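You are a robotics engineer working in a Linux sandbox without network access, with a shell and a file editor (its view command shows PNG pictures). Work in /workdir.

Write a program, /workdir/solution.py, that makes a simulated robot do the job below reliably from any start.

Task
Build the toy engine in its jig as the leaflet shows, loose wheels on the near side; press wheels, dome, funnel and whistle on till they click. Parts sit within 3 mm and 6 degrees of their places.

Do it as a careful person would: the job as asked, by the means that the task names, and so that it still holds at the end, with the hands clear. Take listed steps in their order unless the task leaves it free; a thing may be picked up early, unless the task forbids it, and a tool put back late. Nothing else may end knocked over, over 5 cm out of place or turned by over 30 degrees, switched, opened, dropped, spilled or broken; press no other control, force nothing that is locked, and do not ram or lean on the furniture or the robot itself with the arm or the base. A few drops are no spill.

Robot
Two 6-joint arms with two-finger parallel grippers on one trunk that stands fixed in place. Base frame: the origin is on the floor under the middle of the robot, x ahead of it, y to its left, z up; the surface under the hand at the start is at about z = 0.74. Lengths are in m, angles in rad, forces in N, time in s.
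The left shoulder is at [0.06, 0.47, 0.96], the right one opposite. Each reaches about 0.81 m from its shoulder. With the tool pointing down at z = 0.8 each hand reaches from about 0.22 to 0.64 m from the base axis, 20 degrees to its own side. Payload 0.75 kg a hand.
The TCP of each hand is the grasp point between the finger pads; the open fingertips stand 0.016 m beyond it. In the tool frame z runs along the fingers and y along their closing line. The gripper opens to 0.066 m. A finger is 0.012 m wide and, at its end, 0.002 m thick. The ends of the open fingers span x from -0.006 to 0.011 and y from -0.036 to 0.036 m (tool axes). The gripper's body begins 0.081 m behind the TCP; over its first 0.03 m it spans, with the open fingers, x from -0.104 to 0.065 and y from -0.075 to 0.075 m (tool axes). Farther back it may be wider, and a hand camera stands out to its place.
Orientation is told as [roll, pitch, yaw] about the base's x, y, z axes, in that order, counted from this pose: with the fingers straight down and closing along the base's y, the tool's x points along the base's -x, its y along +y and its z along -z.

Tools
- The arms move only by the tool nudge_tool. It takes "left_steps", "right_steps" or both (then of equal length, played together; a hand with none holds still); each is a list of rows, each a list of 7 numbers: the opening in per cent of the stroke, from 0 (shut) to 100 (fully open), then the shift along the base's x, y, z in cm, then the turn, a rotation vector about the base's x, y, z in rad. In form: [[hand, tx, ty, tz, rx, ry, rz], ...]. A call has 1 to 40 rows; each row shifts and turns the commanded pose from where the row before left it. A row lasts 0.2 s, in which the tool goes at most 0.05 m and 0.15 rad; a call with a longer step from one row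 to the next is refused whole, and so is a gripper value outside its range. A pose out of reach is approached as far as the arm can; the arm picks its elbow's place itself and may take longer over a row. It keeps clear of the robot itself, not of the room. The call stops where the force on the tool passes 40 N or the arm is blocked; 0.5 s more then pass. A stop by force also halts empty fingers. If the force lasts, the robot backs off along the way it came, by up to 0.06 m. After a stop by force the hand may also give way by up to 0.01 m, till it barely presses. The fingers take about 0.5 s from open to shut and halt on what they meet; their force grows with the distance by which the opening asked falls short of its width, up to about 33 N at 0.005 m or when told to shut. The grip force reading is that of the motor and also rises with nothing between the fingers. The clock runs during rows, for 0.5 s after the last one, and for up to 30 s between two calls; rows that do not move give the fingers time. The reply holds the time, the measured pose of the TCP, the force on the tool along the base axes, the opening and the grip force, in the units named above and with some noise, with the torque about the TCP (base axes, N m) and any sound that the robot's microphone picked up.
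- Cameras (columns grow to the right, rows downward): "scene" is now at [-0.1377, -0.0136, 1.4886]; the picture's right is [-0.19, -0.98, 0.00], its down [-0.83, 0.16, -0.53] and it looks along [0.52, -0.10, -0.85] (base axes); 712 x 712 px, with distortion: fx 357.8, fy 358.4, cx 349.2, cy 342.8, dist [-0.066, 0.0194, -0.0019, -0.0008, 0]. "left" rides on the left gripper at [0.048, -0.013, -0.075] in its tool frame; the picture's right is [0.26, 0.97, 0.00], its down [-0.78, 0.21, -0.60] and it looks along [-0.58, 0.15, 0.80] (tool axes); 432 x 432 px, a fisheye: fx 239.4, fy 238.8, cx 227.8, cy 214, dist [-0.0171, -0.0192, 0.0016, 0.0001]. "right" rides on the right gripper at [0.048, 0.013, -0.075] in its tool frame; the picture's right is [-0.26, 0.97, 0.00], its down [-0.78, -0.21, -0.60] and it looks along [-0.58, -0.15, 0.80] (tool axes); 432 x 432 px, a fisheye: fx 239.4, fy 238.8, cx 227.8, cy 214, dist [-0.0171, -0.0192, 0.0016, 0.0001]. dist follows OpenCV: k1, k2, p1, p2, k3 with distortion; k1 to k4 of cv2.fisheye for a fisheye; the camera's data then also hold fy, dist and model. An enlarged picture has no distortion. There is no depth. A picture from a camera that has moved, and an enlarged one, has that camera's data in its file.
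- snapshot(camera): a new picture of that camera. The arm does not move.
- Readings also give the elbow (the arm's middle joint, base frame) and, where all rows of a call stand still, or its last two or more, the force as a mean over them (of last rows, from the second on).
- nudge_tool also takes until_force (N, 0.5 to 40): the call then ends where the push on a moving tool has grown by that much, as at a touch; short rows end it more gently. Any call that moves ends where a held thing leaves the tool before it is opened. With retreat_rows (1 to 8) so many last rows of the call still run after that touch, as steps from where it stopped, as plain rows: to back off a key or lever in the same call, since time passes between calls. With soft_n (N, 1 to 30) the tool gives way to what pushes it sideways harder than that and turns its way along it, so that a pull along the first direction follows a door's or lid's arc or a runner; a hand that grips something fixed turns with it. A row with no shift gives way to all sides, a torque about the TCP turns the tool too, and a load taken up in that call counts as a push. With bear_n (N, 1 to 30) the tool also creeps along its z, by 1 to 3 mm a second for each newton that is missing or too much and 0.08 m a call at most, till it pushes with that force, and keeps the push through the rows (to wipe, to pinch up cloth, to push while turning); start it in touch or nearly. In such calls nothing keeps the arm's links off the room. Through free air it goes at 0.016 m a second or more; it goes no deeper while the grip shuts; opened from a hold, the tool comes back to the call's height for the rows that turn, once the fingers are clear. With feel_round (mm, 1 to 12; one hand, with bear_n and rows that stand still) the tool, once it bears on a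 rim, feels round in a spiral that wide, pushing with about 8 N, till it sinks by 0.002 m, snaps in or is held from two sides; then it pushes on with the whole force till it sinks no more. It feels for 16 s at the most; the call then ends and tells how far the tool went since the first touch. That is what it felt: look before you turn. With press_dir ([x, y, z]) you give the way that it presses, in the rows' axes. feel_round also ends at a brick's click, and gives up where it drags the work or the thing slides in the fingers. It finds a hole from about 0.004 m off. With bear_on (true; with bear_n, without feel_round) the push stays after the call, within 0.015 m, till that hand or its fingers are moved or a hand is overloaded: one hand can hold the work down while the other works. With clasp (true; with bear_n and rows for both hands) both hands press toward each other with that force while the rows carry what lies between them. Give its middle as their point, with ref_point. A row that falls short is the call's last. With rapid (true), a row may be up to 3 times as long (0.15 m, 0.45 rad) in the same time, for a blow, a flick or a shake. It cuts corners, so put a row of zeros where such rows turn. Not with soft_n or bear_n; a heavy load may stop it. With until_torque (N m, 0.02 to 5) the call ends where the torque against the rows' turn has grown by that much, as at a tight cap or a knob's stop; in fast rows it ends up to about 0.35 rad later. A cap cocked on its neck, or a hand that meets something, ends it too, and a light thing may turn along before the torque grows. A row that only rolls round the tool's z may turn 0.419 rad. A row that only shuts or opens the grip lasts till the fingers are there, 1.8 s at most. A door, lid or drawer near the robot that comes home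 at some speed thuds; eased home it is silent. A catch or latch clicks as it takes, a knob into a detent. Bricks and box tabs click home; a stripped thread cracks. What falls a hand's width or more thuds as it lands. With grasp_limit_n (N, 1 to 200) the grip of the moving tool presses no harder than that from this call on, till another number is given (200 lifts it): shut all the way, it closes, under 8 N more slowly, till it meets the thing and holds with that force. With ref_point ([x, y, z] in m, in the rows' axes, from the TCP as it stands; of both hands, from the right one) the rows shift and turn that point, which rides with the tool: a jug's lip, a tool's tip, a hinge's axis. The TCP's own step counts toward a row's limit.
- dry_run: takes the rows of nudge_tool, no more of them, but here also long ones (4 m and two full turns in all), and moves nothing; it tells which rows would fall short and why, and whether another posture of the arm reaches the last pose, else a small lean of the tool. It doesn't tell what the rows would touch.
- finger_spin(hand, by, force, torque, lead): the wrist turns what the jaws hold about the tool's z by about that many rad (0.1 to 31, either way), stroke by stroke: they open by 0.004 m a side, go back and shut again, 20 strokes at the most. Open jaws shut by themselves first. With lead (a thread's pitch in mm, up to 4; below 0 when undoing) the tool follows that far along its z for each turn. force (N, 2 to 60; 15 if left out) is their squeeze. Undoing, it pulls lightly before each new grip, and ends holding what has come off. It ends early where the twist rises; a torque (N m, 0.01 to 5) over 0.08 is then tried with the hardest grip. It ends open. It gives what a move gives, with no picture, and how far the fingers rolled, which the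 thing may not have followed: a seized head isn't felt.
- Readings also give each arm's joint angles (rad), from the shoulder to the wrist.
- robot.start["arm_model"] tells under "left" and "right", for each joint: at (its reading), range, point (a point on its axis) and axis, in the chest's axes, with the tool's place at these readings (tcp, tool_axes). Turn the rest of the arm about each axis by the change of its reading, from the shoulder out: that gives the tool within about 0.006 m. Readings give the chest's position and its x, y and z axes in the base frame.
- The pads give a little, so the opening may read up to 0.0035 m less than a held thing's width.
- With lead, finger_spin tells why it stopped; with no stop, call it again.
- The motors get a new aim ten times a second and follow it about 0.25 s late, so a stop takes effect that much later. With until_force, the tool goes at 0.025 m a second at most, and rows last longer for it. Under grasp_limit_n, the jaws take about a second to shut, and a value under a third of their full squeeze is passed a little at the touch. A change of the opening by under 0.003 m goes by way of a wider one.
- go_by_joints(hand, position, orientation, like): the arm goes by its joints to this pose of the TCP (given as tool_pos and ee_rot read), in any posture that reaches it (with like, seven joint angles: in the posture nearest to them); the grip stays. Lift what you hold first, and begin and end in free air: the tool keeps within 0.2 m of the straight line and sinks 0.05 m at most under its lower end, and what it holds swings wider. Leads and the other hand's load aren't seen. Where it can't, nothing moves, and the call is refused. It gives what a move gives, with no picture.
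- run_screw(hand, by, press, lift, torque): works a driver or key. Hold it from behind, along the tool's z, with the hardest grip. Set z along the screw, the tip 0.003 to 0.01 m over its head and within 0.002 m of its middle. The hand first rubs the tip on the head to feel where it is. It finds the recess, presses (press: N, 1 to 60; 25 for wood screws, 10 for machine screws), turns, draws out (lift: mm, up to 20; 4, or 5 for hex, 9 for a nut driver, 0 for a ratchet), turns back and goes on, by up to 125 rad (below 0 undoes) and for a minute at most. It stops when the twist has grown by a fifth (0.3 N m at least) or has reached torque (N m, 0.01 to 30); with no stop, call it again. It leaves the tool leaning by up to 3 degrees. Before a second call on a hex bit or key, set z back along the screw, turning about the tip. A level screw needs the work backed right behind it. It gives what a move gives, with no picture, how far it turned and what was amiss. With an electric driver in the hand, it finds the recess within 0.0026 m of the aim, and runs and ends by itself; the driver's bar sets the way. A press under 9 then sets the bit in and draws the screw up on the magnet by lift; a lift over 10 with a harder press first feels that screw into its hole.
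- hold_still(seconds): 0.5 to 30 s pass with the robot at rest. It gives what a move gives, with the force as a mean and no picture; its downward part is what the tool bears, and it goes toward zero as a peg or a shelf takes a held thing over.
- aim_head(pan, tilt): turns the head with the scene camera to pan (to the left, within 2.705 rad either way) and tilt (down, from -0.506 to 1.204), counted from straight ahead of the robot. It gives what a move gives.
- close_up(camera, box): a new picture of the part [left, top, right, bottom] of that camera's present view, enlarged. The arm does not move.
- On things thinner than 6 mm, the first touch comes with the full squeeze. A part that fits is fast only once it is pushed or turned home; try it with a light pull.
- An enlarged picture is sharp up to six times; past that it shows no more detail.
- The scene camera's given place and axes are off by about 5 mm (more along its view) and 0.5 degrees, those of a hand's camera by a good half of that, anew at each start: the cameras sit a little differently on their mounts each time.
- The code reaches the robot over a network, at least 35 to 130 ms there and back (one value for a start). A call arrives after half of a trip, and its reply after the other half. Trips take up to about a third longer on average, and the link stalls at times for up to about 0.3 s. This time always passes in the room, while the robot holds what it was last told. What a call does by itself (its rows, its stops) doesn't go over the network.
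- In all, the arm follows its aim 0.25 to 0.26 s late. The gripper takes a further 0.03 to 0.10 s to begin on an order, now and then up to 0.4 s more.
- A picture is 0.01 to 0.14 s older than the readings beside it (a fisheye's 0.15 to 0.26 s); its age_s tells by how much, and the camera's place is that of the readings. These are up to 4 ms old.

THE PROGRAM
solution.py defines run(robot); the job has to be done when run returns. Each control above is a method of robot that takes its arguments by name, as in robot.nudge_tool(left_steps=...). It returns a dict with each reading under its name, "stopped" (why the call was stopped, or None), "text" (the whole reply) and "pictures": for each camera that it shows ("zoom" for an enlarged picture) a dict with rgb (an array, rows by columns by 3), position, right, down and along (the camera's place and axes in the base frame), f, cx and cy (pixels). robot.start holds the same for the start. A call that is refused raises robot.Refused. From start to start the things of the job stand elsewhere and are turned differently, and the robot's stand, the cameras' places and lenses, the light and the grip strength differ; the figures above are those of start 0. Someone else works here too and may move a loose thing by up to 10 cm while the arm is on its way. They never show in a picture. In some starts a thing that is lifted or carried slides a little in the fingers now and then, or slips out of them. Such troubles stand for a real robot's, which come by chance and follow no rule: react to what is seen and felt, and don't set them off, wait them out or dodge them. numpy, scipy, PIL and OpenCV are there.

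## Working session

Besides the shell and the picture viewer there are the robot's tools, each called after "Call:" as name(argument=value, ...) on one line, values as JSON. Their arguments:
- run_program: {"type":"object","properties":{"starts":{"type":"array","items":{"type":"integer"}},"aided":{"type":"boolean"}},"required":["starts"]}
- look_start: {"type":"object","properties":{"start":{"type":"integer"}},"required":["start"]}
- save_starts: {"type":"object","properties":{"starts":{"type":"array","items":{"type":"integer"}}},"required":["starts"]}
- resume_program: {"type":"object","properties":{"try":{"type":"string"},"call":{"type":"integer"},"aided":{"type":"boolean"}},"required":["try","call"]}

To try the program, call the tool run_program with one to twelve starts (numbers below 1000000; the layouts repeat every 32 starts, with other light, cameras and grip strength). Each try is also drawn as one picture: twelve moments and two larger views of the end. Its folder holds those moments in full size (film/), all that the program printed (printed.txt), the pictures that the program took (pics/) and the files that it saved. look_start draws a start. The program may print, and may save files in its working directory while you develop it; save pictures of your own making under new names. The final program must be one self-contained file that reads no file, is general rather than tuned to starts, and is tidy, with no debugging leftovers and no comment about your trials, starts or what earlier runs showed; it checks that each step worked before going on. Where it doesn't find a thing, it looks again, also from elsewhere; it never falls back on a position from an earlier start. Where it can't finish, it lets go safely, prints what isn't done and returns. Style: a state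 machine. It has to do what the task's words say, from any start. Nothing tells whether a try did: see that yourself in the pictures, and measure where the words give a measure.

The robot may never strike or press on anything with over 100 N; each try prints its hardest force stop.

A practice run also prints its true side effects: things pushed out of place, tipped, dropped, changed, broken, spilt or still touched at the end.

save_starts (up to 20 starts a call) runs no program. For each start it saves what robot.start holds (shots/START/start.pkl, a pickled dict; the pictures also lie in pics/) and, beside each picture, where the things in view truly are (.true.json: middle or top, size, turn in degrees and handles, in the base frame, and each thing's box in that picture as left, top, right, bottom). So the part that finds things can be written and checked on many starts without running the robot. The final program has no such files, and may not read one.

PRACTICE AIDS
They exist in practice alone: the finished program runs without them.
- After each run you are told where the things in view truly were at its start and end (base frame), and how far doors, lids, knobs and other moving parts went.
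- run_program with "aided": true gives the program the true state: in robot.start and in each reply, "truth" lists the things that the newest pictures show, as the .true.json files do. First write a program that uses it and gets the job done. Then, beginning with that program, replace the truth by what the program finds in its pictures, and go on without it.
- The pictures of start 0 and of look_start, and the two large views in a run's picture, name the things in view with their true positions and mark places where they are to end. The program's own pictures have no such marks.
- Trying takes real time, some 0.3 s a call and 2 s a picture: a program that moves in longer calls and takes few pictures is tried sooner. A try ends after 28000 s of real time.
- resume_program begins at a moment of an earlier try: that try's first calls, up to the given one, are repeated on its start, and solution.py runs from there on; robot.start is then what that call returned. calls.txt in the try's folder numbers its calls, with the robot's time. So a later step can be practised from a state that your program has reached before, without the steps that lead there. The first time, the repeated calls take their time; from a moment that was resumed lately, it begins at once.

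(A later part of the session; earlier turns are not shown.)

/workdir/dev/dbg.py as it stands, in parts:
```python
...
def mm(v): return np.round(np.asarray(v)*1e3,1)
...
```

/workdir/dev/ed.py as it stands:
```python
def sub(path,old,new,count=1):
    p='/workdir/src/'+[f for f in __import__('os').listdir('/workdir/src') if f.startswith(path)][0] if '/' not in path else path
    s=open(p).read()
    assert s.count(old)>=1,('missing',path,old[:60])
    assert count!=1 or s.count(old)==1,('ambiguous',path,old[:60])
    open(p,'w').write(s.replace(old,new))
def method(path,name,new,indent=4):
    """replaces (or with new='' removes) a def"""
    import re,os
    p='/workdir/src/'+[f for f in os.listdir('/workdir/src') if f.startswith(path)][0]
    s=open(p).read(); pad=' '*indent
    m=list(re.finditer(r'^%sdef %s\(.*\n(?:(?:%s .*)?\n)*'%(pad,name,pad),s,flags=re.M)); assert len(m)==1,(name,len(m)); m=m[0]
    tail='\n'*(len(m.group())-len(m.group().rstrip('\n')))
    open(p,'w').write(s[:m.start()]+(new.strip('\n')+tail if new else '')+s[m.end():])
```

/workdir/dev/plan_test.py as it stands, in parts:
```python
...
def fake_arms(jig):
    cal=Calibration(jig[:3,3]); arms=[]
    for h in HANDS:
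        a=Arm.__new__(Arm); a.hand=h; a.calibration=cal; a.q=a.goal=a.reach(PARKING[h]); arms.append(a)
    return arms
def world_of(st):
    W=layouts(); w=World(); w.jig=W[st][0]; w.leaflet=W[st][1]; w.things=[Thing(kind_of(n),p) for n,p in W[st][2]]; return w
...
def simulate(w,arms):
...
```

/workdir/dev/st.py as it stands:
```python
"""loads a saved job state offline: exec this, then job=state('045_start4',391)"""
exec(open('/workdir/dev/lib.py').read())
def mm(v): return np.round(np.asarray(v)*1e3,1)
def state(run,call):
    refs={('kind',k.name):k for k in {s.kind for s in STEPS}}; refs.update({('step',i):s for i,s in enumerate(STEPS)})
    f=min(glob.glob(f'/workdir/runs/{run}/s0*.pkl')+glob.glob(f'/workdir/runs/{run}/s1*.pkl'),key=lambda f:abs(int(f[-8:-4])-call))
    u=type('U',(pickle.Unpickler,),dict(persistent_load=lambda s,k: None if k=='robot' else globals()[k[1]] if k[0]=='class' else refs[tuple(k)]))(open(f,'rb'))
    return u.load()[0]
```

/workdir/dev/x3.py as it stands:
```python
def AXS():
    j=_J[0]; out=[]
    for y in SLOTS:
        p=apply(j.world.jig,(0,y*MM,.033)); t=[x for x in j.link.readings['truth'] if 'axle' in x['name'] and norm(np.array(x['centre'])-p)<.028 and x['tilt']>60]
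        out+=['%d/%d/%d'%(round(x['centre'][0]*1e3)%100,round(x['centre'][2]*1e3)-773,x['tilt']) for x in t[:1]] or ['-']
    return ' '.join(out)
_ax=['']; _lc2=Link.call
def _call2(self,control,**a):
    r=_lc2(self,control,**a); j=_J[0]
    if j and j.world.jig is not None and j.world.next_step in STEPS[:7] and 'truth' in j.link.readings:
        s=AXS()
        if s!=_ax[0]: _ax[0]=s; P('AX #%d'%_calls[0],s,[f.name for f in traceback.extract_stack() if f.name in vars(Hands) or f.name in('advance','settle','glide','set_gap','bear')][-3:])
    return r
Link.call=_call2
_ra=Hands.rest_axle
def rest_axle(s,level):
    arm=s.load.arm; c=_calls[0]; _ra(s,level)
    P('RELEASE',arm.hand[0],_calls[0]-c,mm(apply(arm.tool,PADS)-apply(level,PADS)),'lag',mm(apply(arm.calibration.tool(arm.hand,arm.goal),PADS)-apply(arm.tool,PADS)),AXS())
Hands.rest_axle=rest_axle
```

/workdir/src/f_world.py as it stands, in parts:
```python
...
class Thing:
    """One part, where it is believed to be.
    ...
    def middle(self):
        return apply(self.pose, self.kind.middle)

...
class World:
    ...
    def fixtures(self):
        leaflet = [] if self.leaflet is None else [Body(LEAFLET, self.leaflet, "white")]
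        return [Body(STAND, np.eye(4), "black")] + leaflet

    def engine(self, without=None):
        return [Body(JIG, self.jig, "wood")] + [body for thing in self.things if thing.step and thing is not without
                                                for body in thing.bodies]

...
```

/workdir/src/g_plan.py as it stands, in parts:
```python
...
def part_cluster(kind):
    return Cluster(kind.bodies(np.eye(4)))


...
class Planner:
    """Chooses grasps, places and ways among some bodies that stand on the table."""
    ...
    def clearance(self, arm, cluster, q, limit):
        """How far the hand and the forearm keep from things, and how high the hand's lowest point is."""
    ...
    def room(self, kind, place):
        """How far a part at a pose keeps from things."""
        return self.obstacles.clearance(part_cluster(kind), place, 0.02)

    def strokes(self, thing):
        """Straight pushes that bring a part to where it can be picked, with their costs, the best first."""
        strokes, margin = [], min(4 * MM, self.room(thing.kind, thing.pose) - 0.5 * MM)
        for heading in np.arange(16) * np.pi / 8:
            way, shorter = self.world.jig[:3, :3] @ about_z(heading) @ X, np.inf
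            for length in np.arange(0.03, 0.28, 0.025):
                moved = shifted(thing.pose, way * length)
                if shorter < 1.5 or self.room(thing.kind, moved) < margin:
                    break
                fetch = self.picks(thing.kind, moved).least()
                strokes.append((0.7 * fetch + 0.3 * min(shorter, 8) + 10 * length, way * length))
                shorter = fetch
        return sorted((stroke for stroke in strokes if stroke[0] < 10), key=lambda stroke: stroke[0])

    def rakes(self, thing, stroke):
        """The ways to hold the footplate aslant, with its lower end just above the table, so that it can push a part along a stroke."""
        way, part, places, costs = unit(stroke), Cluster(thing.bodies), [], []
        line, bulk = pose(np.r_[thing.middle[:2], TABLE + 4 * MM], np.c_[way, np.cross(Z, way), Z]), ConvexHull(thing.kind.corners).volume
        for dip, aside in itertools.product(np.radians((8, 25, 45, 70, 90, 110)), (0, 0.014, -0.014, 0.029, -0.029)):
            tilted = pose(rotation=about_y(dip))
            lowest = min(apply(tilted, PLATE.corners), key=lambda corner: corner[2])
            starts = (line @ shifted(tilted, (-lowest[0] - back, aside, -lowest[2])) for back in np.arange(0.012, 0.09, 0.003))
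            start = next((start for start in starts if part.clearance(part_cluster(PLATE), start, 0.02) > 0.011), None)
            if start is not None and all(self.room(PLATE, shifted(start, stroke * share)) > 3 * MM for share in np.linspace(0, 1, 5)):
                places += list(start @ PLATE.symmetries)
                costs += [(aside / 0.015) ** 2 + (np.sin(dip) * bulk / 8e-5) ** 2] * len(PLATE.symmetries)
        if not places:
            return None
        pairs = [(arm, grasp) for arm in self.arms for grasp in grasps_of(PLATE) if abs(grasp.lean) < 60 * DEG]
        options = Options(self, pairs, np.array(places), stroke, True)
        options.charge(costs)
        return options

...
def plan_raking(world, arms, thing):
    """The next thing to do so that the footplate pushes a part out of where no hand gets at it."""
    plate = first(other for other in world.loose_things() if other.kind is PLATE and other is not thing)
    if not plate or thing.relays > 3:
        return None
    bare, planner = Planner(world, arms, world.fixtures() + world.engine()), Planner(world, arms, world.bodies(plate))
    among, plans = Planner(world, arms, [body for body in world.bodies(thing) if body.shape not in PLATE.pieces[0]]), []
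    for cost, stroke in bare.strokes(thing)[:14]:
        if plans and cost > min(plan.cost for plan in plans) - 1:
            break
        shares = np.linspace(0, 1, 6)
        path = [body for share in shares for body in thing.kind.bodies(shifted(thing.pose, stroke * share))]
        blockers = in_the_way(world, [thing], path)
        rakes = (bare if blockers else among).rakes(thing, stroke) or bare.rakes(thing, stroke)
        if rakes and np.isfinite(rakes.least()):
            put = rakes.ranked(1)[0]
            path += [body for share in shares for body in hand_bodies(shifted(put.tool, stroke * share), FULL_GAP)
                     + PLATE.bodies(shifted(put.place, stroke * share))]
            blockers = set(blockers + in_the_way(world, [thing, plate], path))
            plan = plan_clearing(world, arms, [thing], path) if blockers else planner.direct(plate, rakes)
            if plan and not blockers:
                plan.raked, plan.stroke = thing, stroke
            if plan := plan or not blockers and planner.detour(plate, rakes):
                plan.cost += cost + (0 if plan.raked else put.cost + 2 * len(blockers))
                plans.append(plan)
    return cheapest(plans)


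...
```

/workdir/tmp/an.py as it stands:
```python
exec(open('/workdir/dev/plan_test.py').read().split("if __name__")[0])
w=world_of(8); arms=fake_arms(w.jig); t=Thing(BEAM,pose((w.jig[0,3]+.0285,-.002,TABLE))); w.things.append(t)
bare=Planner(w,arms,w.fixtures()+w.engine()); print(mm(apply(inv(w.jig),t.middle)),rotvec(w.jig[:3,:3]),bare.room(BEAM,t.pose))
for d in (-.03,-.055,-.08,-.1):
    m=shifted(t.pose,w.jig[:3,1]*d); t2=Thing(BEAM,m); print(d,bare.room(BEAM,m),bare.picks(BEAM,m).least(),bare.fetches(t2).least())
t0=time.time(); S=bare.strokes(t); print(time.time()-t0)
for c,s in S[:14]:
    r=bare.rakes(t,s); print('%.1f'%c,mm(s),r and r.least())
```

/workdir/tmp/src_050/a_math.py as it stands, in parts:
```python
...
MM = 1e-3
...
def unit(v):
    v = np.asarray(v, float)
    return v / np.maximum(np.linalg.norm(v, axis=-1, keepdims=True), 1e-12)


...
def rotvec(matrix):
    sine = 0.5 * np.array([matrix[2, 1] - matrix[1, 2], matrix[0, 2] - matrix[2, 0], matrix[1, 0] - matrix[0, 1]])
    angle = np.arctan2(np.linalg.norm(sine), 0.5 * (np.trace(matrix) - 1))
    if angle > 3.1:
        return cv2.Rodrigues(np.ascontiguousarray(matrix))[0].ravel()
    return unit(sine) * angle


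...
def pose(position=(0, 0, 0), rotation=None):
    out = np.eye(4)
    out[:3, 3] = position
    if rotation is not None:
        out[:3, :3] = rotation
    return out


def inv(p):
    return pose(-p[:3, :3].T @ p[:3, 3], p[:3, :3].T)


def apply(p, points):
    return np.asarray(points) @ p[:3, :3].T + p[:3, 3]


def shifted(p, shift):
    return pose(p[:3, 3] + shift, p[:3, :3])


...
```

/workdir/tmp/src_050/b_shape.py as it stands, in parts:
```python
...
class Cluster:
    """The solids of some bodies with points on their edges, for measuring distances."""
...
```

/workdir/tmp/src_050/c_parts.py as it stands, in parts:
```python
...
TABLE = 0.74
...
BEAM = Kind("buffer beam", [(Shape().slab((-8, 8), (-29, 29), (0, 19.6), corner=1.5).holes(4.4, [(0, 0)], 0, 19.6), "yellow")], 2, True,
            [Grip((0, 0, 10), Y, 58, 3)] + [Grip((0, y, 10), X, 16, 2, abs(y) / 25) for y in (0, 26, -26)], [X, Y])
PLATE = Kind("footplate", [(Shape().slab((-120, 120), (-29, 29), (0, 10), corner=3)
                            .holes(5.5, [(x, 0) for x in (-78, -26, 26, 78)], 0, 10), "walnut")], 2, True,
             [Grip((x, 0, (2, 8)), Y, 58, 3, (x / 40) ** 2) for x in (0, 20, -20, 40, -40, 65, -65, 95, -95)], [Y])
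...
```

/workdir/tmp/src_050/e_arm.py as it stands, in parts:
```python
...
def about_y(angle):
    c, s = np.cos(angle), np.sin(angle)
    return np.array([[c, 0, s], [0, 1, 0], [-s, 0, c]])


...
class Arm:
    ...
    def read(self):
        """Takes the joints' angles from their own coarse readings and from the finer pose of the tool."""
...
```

View /workdir/tmp/m.png

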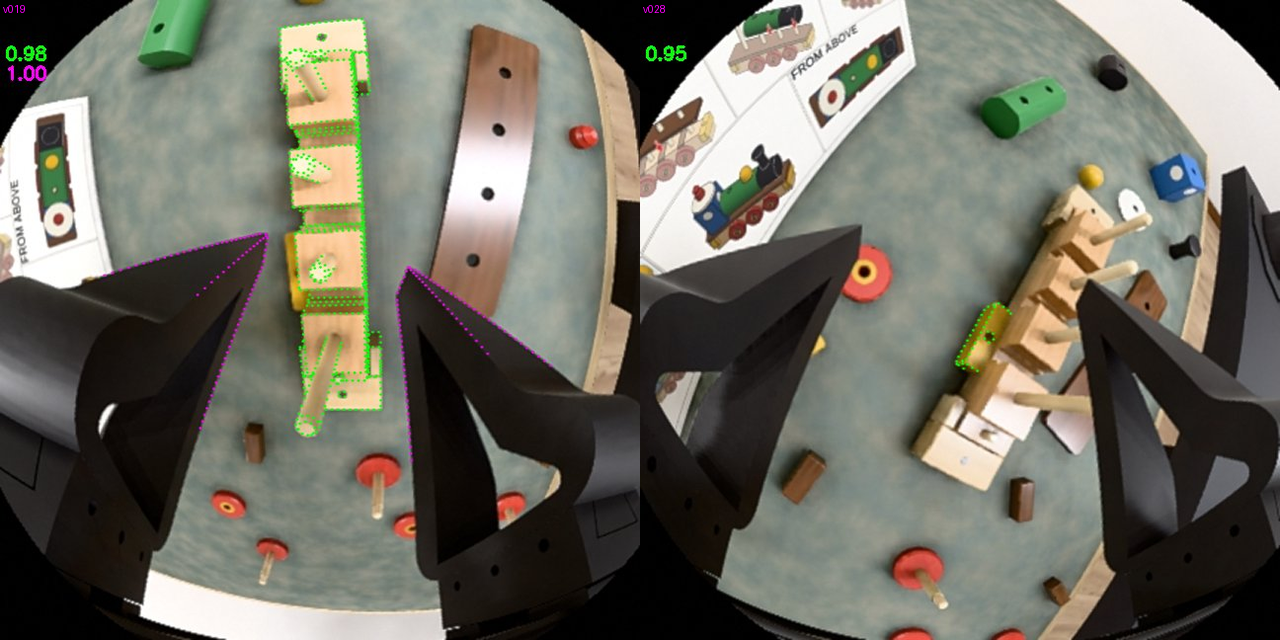

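```bash
cd /workdir; cat > tmp/e.py <<'E'
import sys,re; sys.path.insert(0,'/workdir/dev')
from ed import *
sub('g','np.arange(16) * np.pi / 8:\n            way, shorter','np.arange(32) * np.pi / 16:\n            way, shorter')
sub('g','''        for dip, aside in itertools.product(np.radians((8, 25, 45, 70, 90, 110)), (0, 0.014, -0.014, 0.029, -0.029)):
            tilted = pose(rotation=about_y(dip))
            lowest = min(apply(tilted, PLATE.corners), key=lambda corner: corner[2])
            starts = (line @ shifted(tilted, (-lowest[0] - back, aside, -lowest[2])) for back in np.arange(0.012, 0.09, 0.003))
            start = next((start for start in starts if part.clearance(part_cluster(PLATE), start, 0.02) > 0.011), None)
            if start is not None and all(self.room(PLATE, shifted(start, stroke * share)) > 3 * MM for share in np.linspace(0, 1, 5)):
                places += list(start @ PLATE.symmetries)
                costs += [(aside / 0.015) ** 2 + (np.sin(dip) * bulk / 8e-5) ** 2] * len(PLATE.symmetries)
''','''        for dip in np.radians((8, 25, 45, 70, 90, 110)):
            tilted = pose(rotation=about_y(dip))
            lowest = min(apply(tilted, PLATE.corners), key=lambda corner: corner[2])
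            starts = (line @ shifted(tilted, (-lowest[0] - back, 0, -lowest[2])) for back in np.arange(0.012, 0.2, 0.003))
            start = next(start for start in starts if part.clearance(part_cluster(PLATE), start, 0.02) > 0.01)
            for aside in sorted(np.arange(-36, 37, 6) * MM, key=abs):
                place = shifted(start, line[:3, 1] * aside)
                if (room := min(self.room(PLATE, shifted(place, stroke * share)) for share in (0, 0.33, 0.67, 1))) > 2.5 * MM:
                    places += list(place @ PLATE.symmetries)
                    costs += [(aside / 0.015) ** 2 + (np.sin(dip) * bulk / 8e-5) ** 2 + (4 * MM / room) ** 2] * len(PLATE.symmetries)
                    if room > 8 * MM:
                        break
''')
sub('g','for cost, stroke in bare.strokes(thing)[:14]:','for cost, stroke in bare.strokes(thing)[:30]:')
E
python3 tmp/e.py; sed -i 's/S\[:14\]/S[:30]/' tmp/an.py; python3 tmp/an.py | tail -n +6
```

```text
4.74312949180603
1.7 [44.7 66.4  0. ] None
1.8 [ 56.4 -56.7   0. ] None
1.9 [ 66.4 -44.7   0. ] None
2.3 [ 58.1 -87.5   0. ] None
2.7 [  25.  -127.6    0. ] None
3.3 [45.8 30.4  0. ] None
3.3 [39.  38.8  0. ] None
3.4 [50.9 20.9  0. ] None
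3.5 [54.  10.6  0. ] None
3.6 [30.8 73.8  0. ] None
3.7 [55.  -0.2  0. ] None
3.8 [ 53.9 -10.9   0. ] None
3.9 [ 50.7 -21.2   0. ] None
4.0 [ 38.8 -39.    0. ] None
4.2 [ 39.9 -97.1   0. ] None
4.6 [30.7 45.6  0. ] None
4.6 [ 45.6 -30.7   0. ] None
5.2 [  20.2 -103.     0. ] None
5.6 [ 44.2 -66.7   0. ] None
```

```bash
cd /workdir; cat > tmp/an2.py <<'E'
exec(open('/workdir/dev/plan_test.py').read().split("if __name__")[0])
w=world_of(8); arms=fake_arms(w.jig); t=Thing(BEAM,pose((w.jig[0,3]+.0285,-.002,TABLE))); w.things.append(t)
self=Planner(w,arms,w.fixtures()+w.engine()); stroke=np.array([.025,-.1276,0]); way=unit(stroke); part=Cluster(t.bodies)
line=pose(np.r_[t.middle[:2], TABLE + 4 * MM], np.c_[way, np.cross(Z, way), Z])
for dip in np.radians((45,70,90,110)):
    tilted = pose(rotation=about_y(dip))
    lowest = min(apply(tilted, PLATE.corners), key=lambda corner: corner[2])
    starts = (line @ shifted(tilted, (-lowest[0] - back, 0, -lowest[2])) for back in np.arange(0.012, 0.2, 0.003))
    start = next(start for start in starts if part.clearance(part_cluster(PLATE), start, 0.02) > 0.01)
    print(mm(apply(inv(w.jig)@start,lowest)),[mm([self.room(PLATE,shifted(start,line[:3,1]*a+stroke*s)) for s in (0,.33,.67,1)]) for a in (.03,.036,.042)])
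E
python3 tmp/an2.py
```

```text
[-23.7 179.9 -31.1] [array([-4.8, -0.6,  4.8, 11.4]), array([-4.7,  4.9,  9.8, 16.7]), array([-3.3,  4.7, 14.3, 20. ])]
[-33.1 227.1  39.6] [array([-5. ,  3.8, 10.7, 17.7]), array([-5. ,  8.3, 16.7, 20. ]), array([-0.5, 13.6, 20. , 20. ])]
[-30.6 214.4 124. ] [array([-2.3,  6.7, 13.9, 20. ]), array([-4.2, 11.8, 19.1, 20. ]), array([ 0.9, 16.6, 20. , 20. ])]
[-19.6 159.2 189.7] [array([-4.2,  6.7, 13.9, 20. ]), array([-4.1, 11.3, 18.1, 20. ]), array([-0., 17., 20., 20.])]
```

```bash
cd /workdir; sed -i 's/-.002,TABLE/-.015,TABLE/' tmp/an.py; python3 tmp/an.py | tail -n +6 | grep -v None; cat > tmp/an2.py <<'E'
exec(open('/workdir/dev/plan_test.py').read().split("if __name__")[0])
exec(open('/workdir/dev/st.py').read().split('\n',2)[2])
job=state('050_start8',98); w=job.world; arms=job.arms
print([mm(apply(inv(w.jig),t.middle)) for t in w.things if t.kind is BEAM],[rotvec(t.pose[:3,:3]) for t in w.things if t.kind is BEAM]); t0=time.time()
print('; '.join(simulate(w,arms)),time.time()-t0,flush=True)
E
python3 tmp/an2.py
```

```text
5.455040454864502
2.9 [  20.2 -103.     0. ] 7.9703611567689
5.6 [ 15.4 -78.5   0. ] 7.782116347724416
[array([147.2, 138.6,   9.8]), array([27. , 38.5,  9.8])] [array([-0.  ,  0.  ,  2.71]), array([-0.  ,  0.  ,  0.03])]
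foo r30>60 0.4+9.7 RAKE buffer beam [ 21. 103.] dip 90 34s; axl l45>45 1.0+1.2; axl l45>45 1.0+1.2; axl l54>39 1.4+1.1; whe l36>54 0.6+2.0; whe l36>55 0.7+2.8; whe r36>54 1.8+3.4; pinch r19 0.9; pinch r20 1.2; pinch r19 0.9; kee l24>24 0.4+2.3; kee r24>24 0.4+1.0; kee l0>0 0.0+0.0 REL; kee r12>12 0.1+1.0; buf l24>24 0.3+0.7; buf l12>12 0.7+0.7 REL; buf r0>0 0.1+0.0; foo r0>0 0.1+0.2; boi r12>12 0.1+0.1; smo r0>0 0.1+0.0; cab r24>24 0.3+0.5; roo r24>24 0.3+0.9; dom r0>0 0.0+0.8; fun r12>12 0.1+0.1; whi r24>24 0.3+1.6 45.31394338607788
```

```bash
cd /workdir; ls; ls dev src; wc -l src/*; ls runs | tail -20
```

```text
dev
pics
runs
shots
solution.py
src
start0
tmp
dev:
an5.py
an6.py
an7.py
ax.py
base0.py
build.py
col.py
col2.py
col3.py
col4.py
dbg.py
det.py
det2.py
e1.py
e10.py
e11.py
e12.py
e13.py
e14.py
e15.py
e16.py
e17.py
e18.py
e19.py
e2.py
e20.py
e21.py
e3.py
e4.py
e5.py
e6.py
e7.py
e8.py
e9.py
ed.py
fitjig.py
fr.py
fr2.py
fr3.py
kin.py
kin2.py
kin3.py
kin4.py
lib.py
log.sh
meas.py
mfing.py
mfing2.py
mfing3.py
mfing4.py
mjig.py
mk.py
mont.py
mparts.py
plan_test.py
reach.py
replay.py
rev.py
series.py
sk.py
st.py
stat.py
sum.sh
tip.py
x1.py
x2.py
x3.py
x4.py

src:
a_math.py
b_shape.py
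c_parts.py
d_vision.py
e_arm.py
f_world.py
g_plan.py
h_eyes.py
i_hands.py
j_job.py
    90 src/a_math.py
   160 src/b_shape.py
   190 src/c_parts.py
   285 src/d_vision.py
   320 src/e_arm.py
   216 src/f_world.py
   479 src/g_plan.py
   210 src/h_eyes.py
   419 src/i_hands.py
   139 src/j_job.py
  2508 total
049_start13
049_start2
049_start4
049_start5
049_start9
050_start0
050_start10
050_start12
050_start14
050_start15
050_start37
050_start43
050_start6
050_start7
050_start8
051_start14
051_start4
051_start8
052_start14
052_start8
```

```bash
cd /workdir; wc -c src/*; cat dev/mk.py
```

```text
  2375 src/a_math.py
  8369 src/b_shape.py
 10367 src/c_parts.py
 16441 src/d_vision.py
 16386 src/e_arm.py
 11039 src/f_world.py
 27342 src/g_plan.py
 12368 src/h_eyes.py
 23053 src/i_hands.py
  5422 src/j_job.py
133162 total
"""mk.py [halt] [keep] [stop=N] [resume=run/call] [x=file]"""
import sys,glob
a=dict((x.split('=',1)+[''])[:2] for x in sys.argv[1:])
s=''.join(open(f).read() for f in sorted(glob.glob('/workdir/src/*.py')))
if 'clean' not in a:
    s+='\nKEEP=%r\n'%('keep' in a)+open('/workdir/dev/dbg.py').read()
    if 'halt' in a: s+='HALT[0]=%s\n'%(a['halt'] or 1)
    if 'trace' in a: s+='TRACE[0]=True\n'
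    if 'stop' in a: s+=f'STOP[0]=lambda job,name: name=="choose" and job.world.next_step is not None and STEPS.index(job.world.next_step)>={a["stop"]} and ({a["stop"]}<6 or not job.world.unsecured())\n'
    if 'resume' in a: r,c=a['resume'].split('/'); s+=f'RESUME[0]="/workdir/runs/{r}/s{int(c):04d}.pkl"\n'
    for x in a.get('x','').split(',') if 'x' in a else (): s+=open('/workdir/dev/'+x).read()
open('/workdir/solution.py','w').write(s.rstrip('\n')+'\n'); compile(s,'solution.py','exec'); print(len(s.splitlines()),'lines')
```

```bash
cd /workdir; (Q=1 timeout 3000 python3 dev/plan_test.py 0 1 2 3 4 5 6 7 > tmp/pt_a.txt 2>&1 &) ; (Q=1 timeout 3000 python3 dev/plan_test.py 8 9 10 11 12 13 14 15 > tmp/pt_b.txt 2>&1 &) ; python3 dev/mk.py halt=6 x=x2.py,x3.py; cat src/j_job.py
```

```text
2665 lines
# ----------------------------------------------------------------------------- the job

SETBACKS_A_STEP = 8
PINCH_FORCES = ((12, 9), (18, 14), (22, 16))


class Job:
    """The state machine: each state does one thing, checks it, and returns the next state."""

    def __init__(self, robot):
        self.link, self.world = Link(robot), World()
        calibration = Calibration(np.array([0.48, 0, TABLE + 0.04]))
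        self.arms = [Arm(self.link, hand, calibration) for hand in HANDS]
        self.eyes = Eyes(self.link, self.world)
        self.hands = Hands(self.link, self.eyes, self.arms, self.world)
        self.plan, self.unsure, self.setbacks = None, False, Counter()

    def run(self, state):
        while state:
            try:
                state = state()
            except Trouble as trouble:
                print(f"Setback: {trouble}.")
                self.setbacks[self.world.next_step] += 1
                state = self.recover if self.setbacks[self.world.next_step] <= SETBACKS_A_STEP else self.give_up

    def start(self):
        """Clears the view and finds the jig, turning the head if need be, and then the parts."""
        for arm in self.arms:
            arm.swing(arm.reach(PARKING[arm.hand]))
        for pan in (None, 0.0, 0.3, -0.3):
            if pan is not None:
                self.link.call("aim_head", pan=pan, tilt=1.0)
            if self.eyes.find_jig():
                self.eyes.survey(fallen=False)
                return self.calibrate
        self.world.jig = None
        raise Trouble("the jig is not to be seen")

    def calibrate(self):
        for arm in self.arms[::-1]:
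            if arm not in self.hands.calibrated:
                self.hands.calibrate(arm)
        self.hands.sweep(fallen=False)
        return self.choose

    def choose(self):
        world, step = self.world, self.world.next_step
        if len(self.hands.calibrated) < len(self.arms):
            return self.calibrate
        if any(thing.astray for thing in world.things):
            return self.push_back
        if self.unsure:
            return self.survey
        if world.unsecured() and not any(map(world.lacks, STEPS[:6])):
            return self.press
        if step is None:
            return self.finish
        self.plan = (step is STEPS[0] or step.kind is PLATE) and plan_ahead(world, self.arms) or plan_step(world, self.arms, step)
        if not self.plan:
            for thing in world.loose_things():
                thing.doubted |= thing.kind is step.kind
            raise Trouble(f"there is no way to fit {step}")
        return self.pick

    def pick(self):
        if not self.hands.grasp(self.plan.thing, self.plan.pick):
            return self.choose
        self.hands.withdraw()
        return self.fit if self.plan.step else self.rake if self.plan.raked else self.set_down

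    def set_down(self):
        self.hands.set_down(self.plan.put)
        return self.choose

    def rake(self):
        self.hands.rake(self.plan)
        return self.survey

    def fit(self):
        (self.hands.thread if self.plan.step.kind is WHEEL else self.hands.fit)(self.plan.step, self.plan.put)
        return self.inspect

    def inspect(self):
        self.hands.inspect(self.plan.thing)
        return self.choose

    def push_back(self):
        self.hands.push_flush(first(thing for thing in self.world.things if thing.astray))
        return self.choose

    def press(self):
        """Presses home a part that has not clicked or is not right down, harder at each try."""
        thing = self.world.unsecured()[0]
        thing.presses += 1
        if thing.kind is WHEEL:
            self.hands.push_flush(self.world.in_line(AXLE, thing.step))
            self.hands.pinch(thing, *PINCH_FORCES[min(thing.presses, len(PINCH_FORCES)) - 1])
        else:
            self.hands.push_down(thing)
        if not thing.home and thing.presses > 1:
            raise Trouble(f"{thing.step} does not go home")
        return self.choose

    def survey(self):
        self.hands.park()
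        self.eyes.survey(fallen=True)
        self.hands.sweep(fallen=True)
        if (step := self.world.next_step) and step.kind in self.world.missing():
            self.hands.park()
            self.eyes.sight_lost(step)
        self.unsure = False
        return self.choose

    def recover(self):
        """Backs the hand out, and puts down what it still holds."""
        if self.world.jig is None:
            return self.start
        self.unsure = True
        self.hands.unload()
        return self.choose

    def finish(self):
        self.hands.park()
        view = self.eyes.engine_view(self.eyes.head_view())
        unseen = [str(thing.step) for thing in self.world.things if thing.kind in (WHEEL, *CAPS) and not self.eyes.sight_seated(view, thing)]
        print("The engine is built." if not unseen else f"All is fitted, but the last picture does not confirm {', '.join(unseen)}.")

    def give_up(self):
        """Lets go safely and tells what is not done."""
        for action in (self.hands.unload, self.hands.unload, self.hands.park) if self.world.jig is not None else ():
            with contextlib.suppress(Trouble):
                action()
        print("Not done:", ", ".join(str(step) for step in STEPS if self.world.lacks(step) or not self.world.part_of(step).home))


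def run(robot):
    job = Job(robot)
    job.run(job.start)
```

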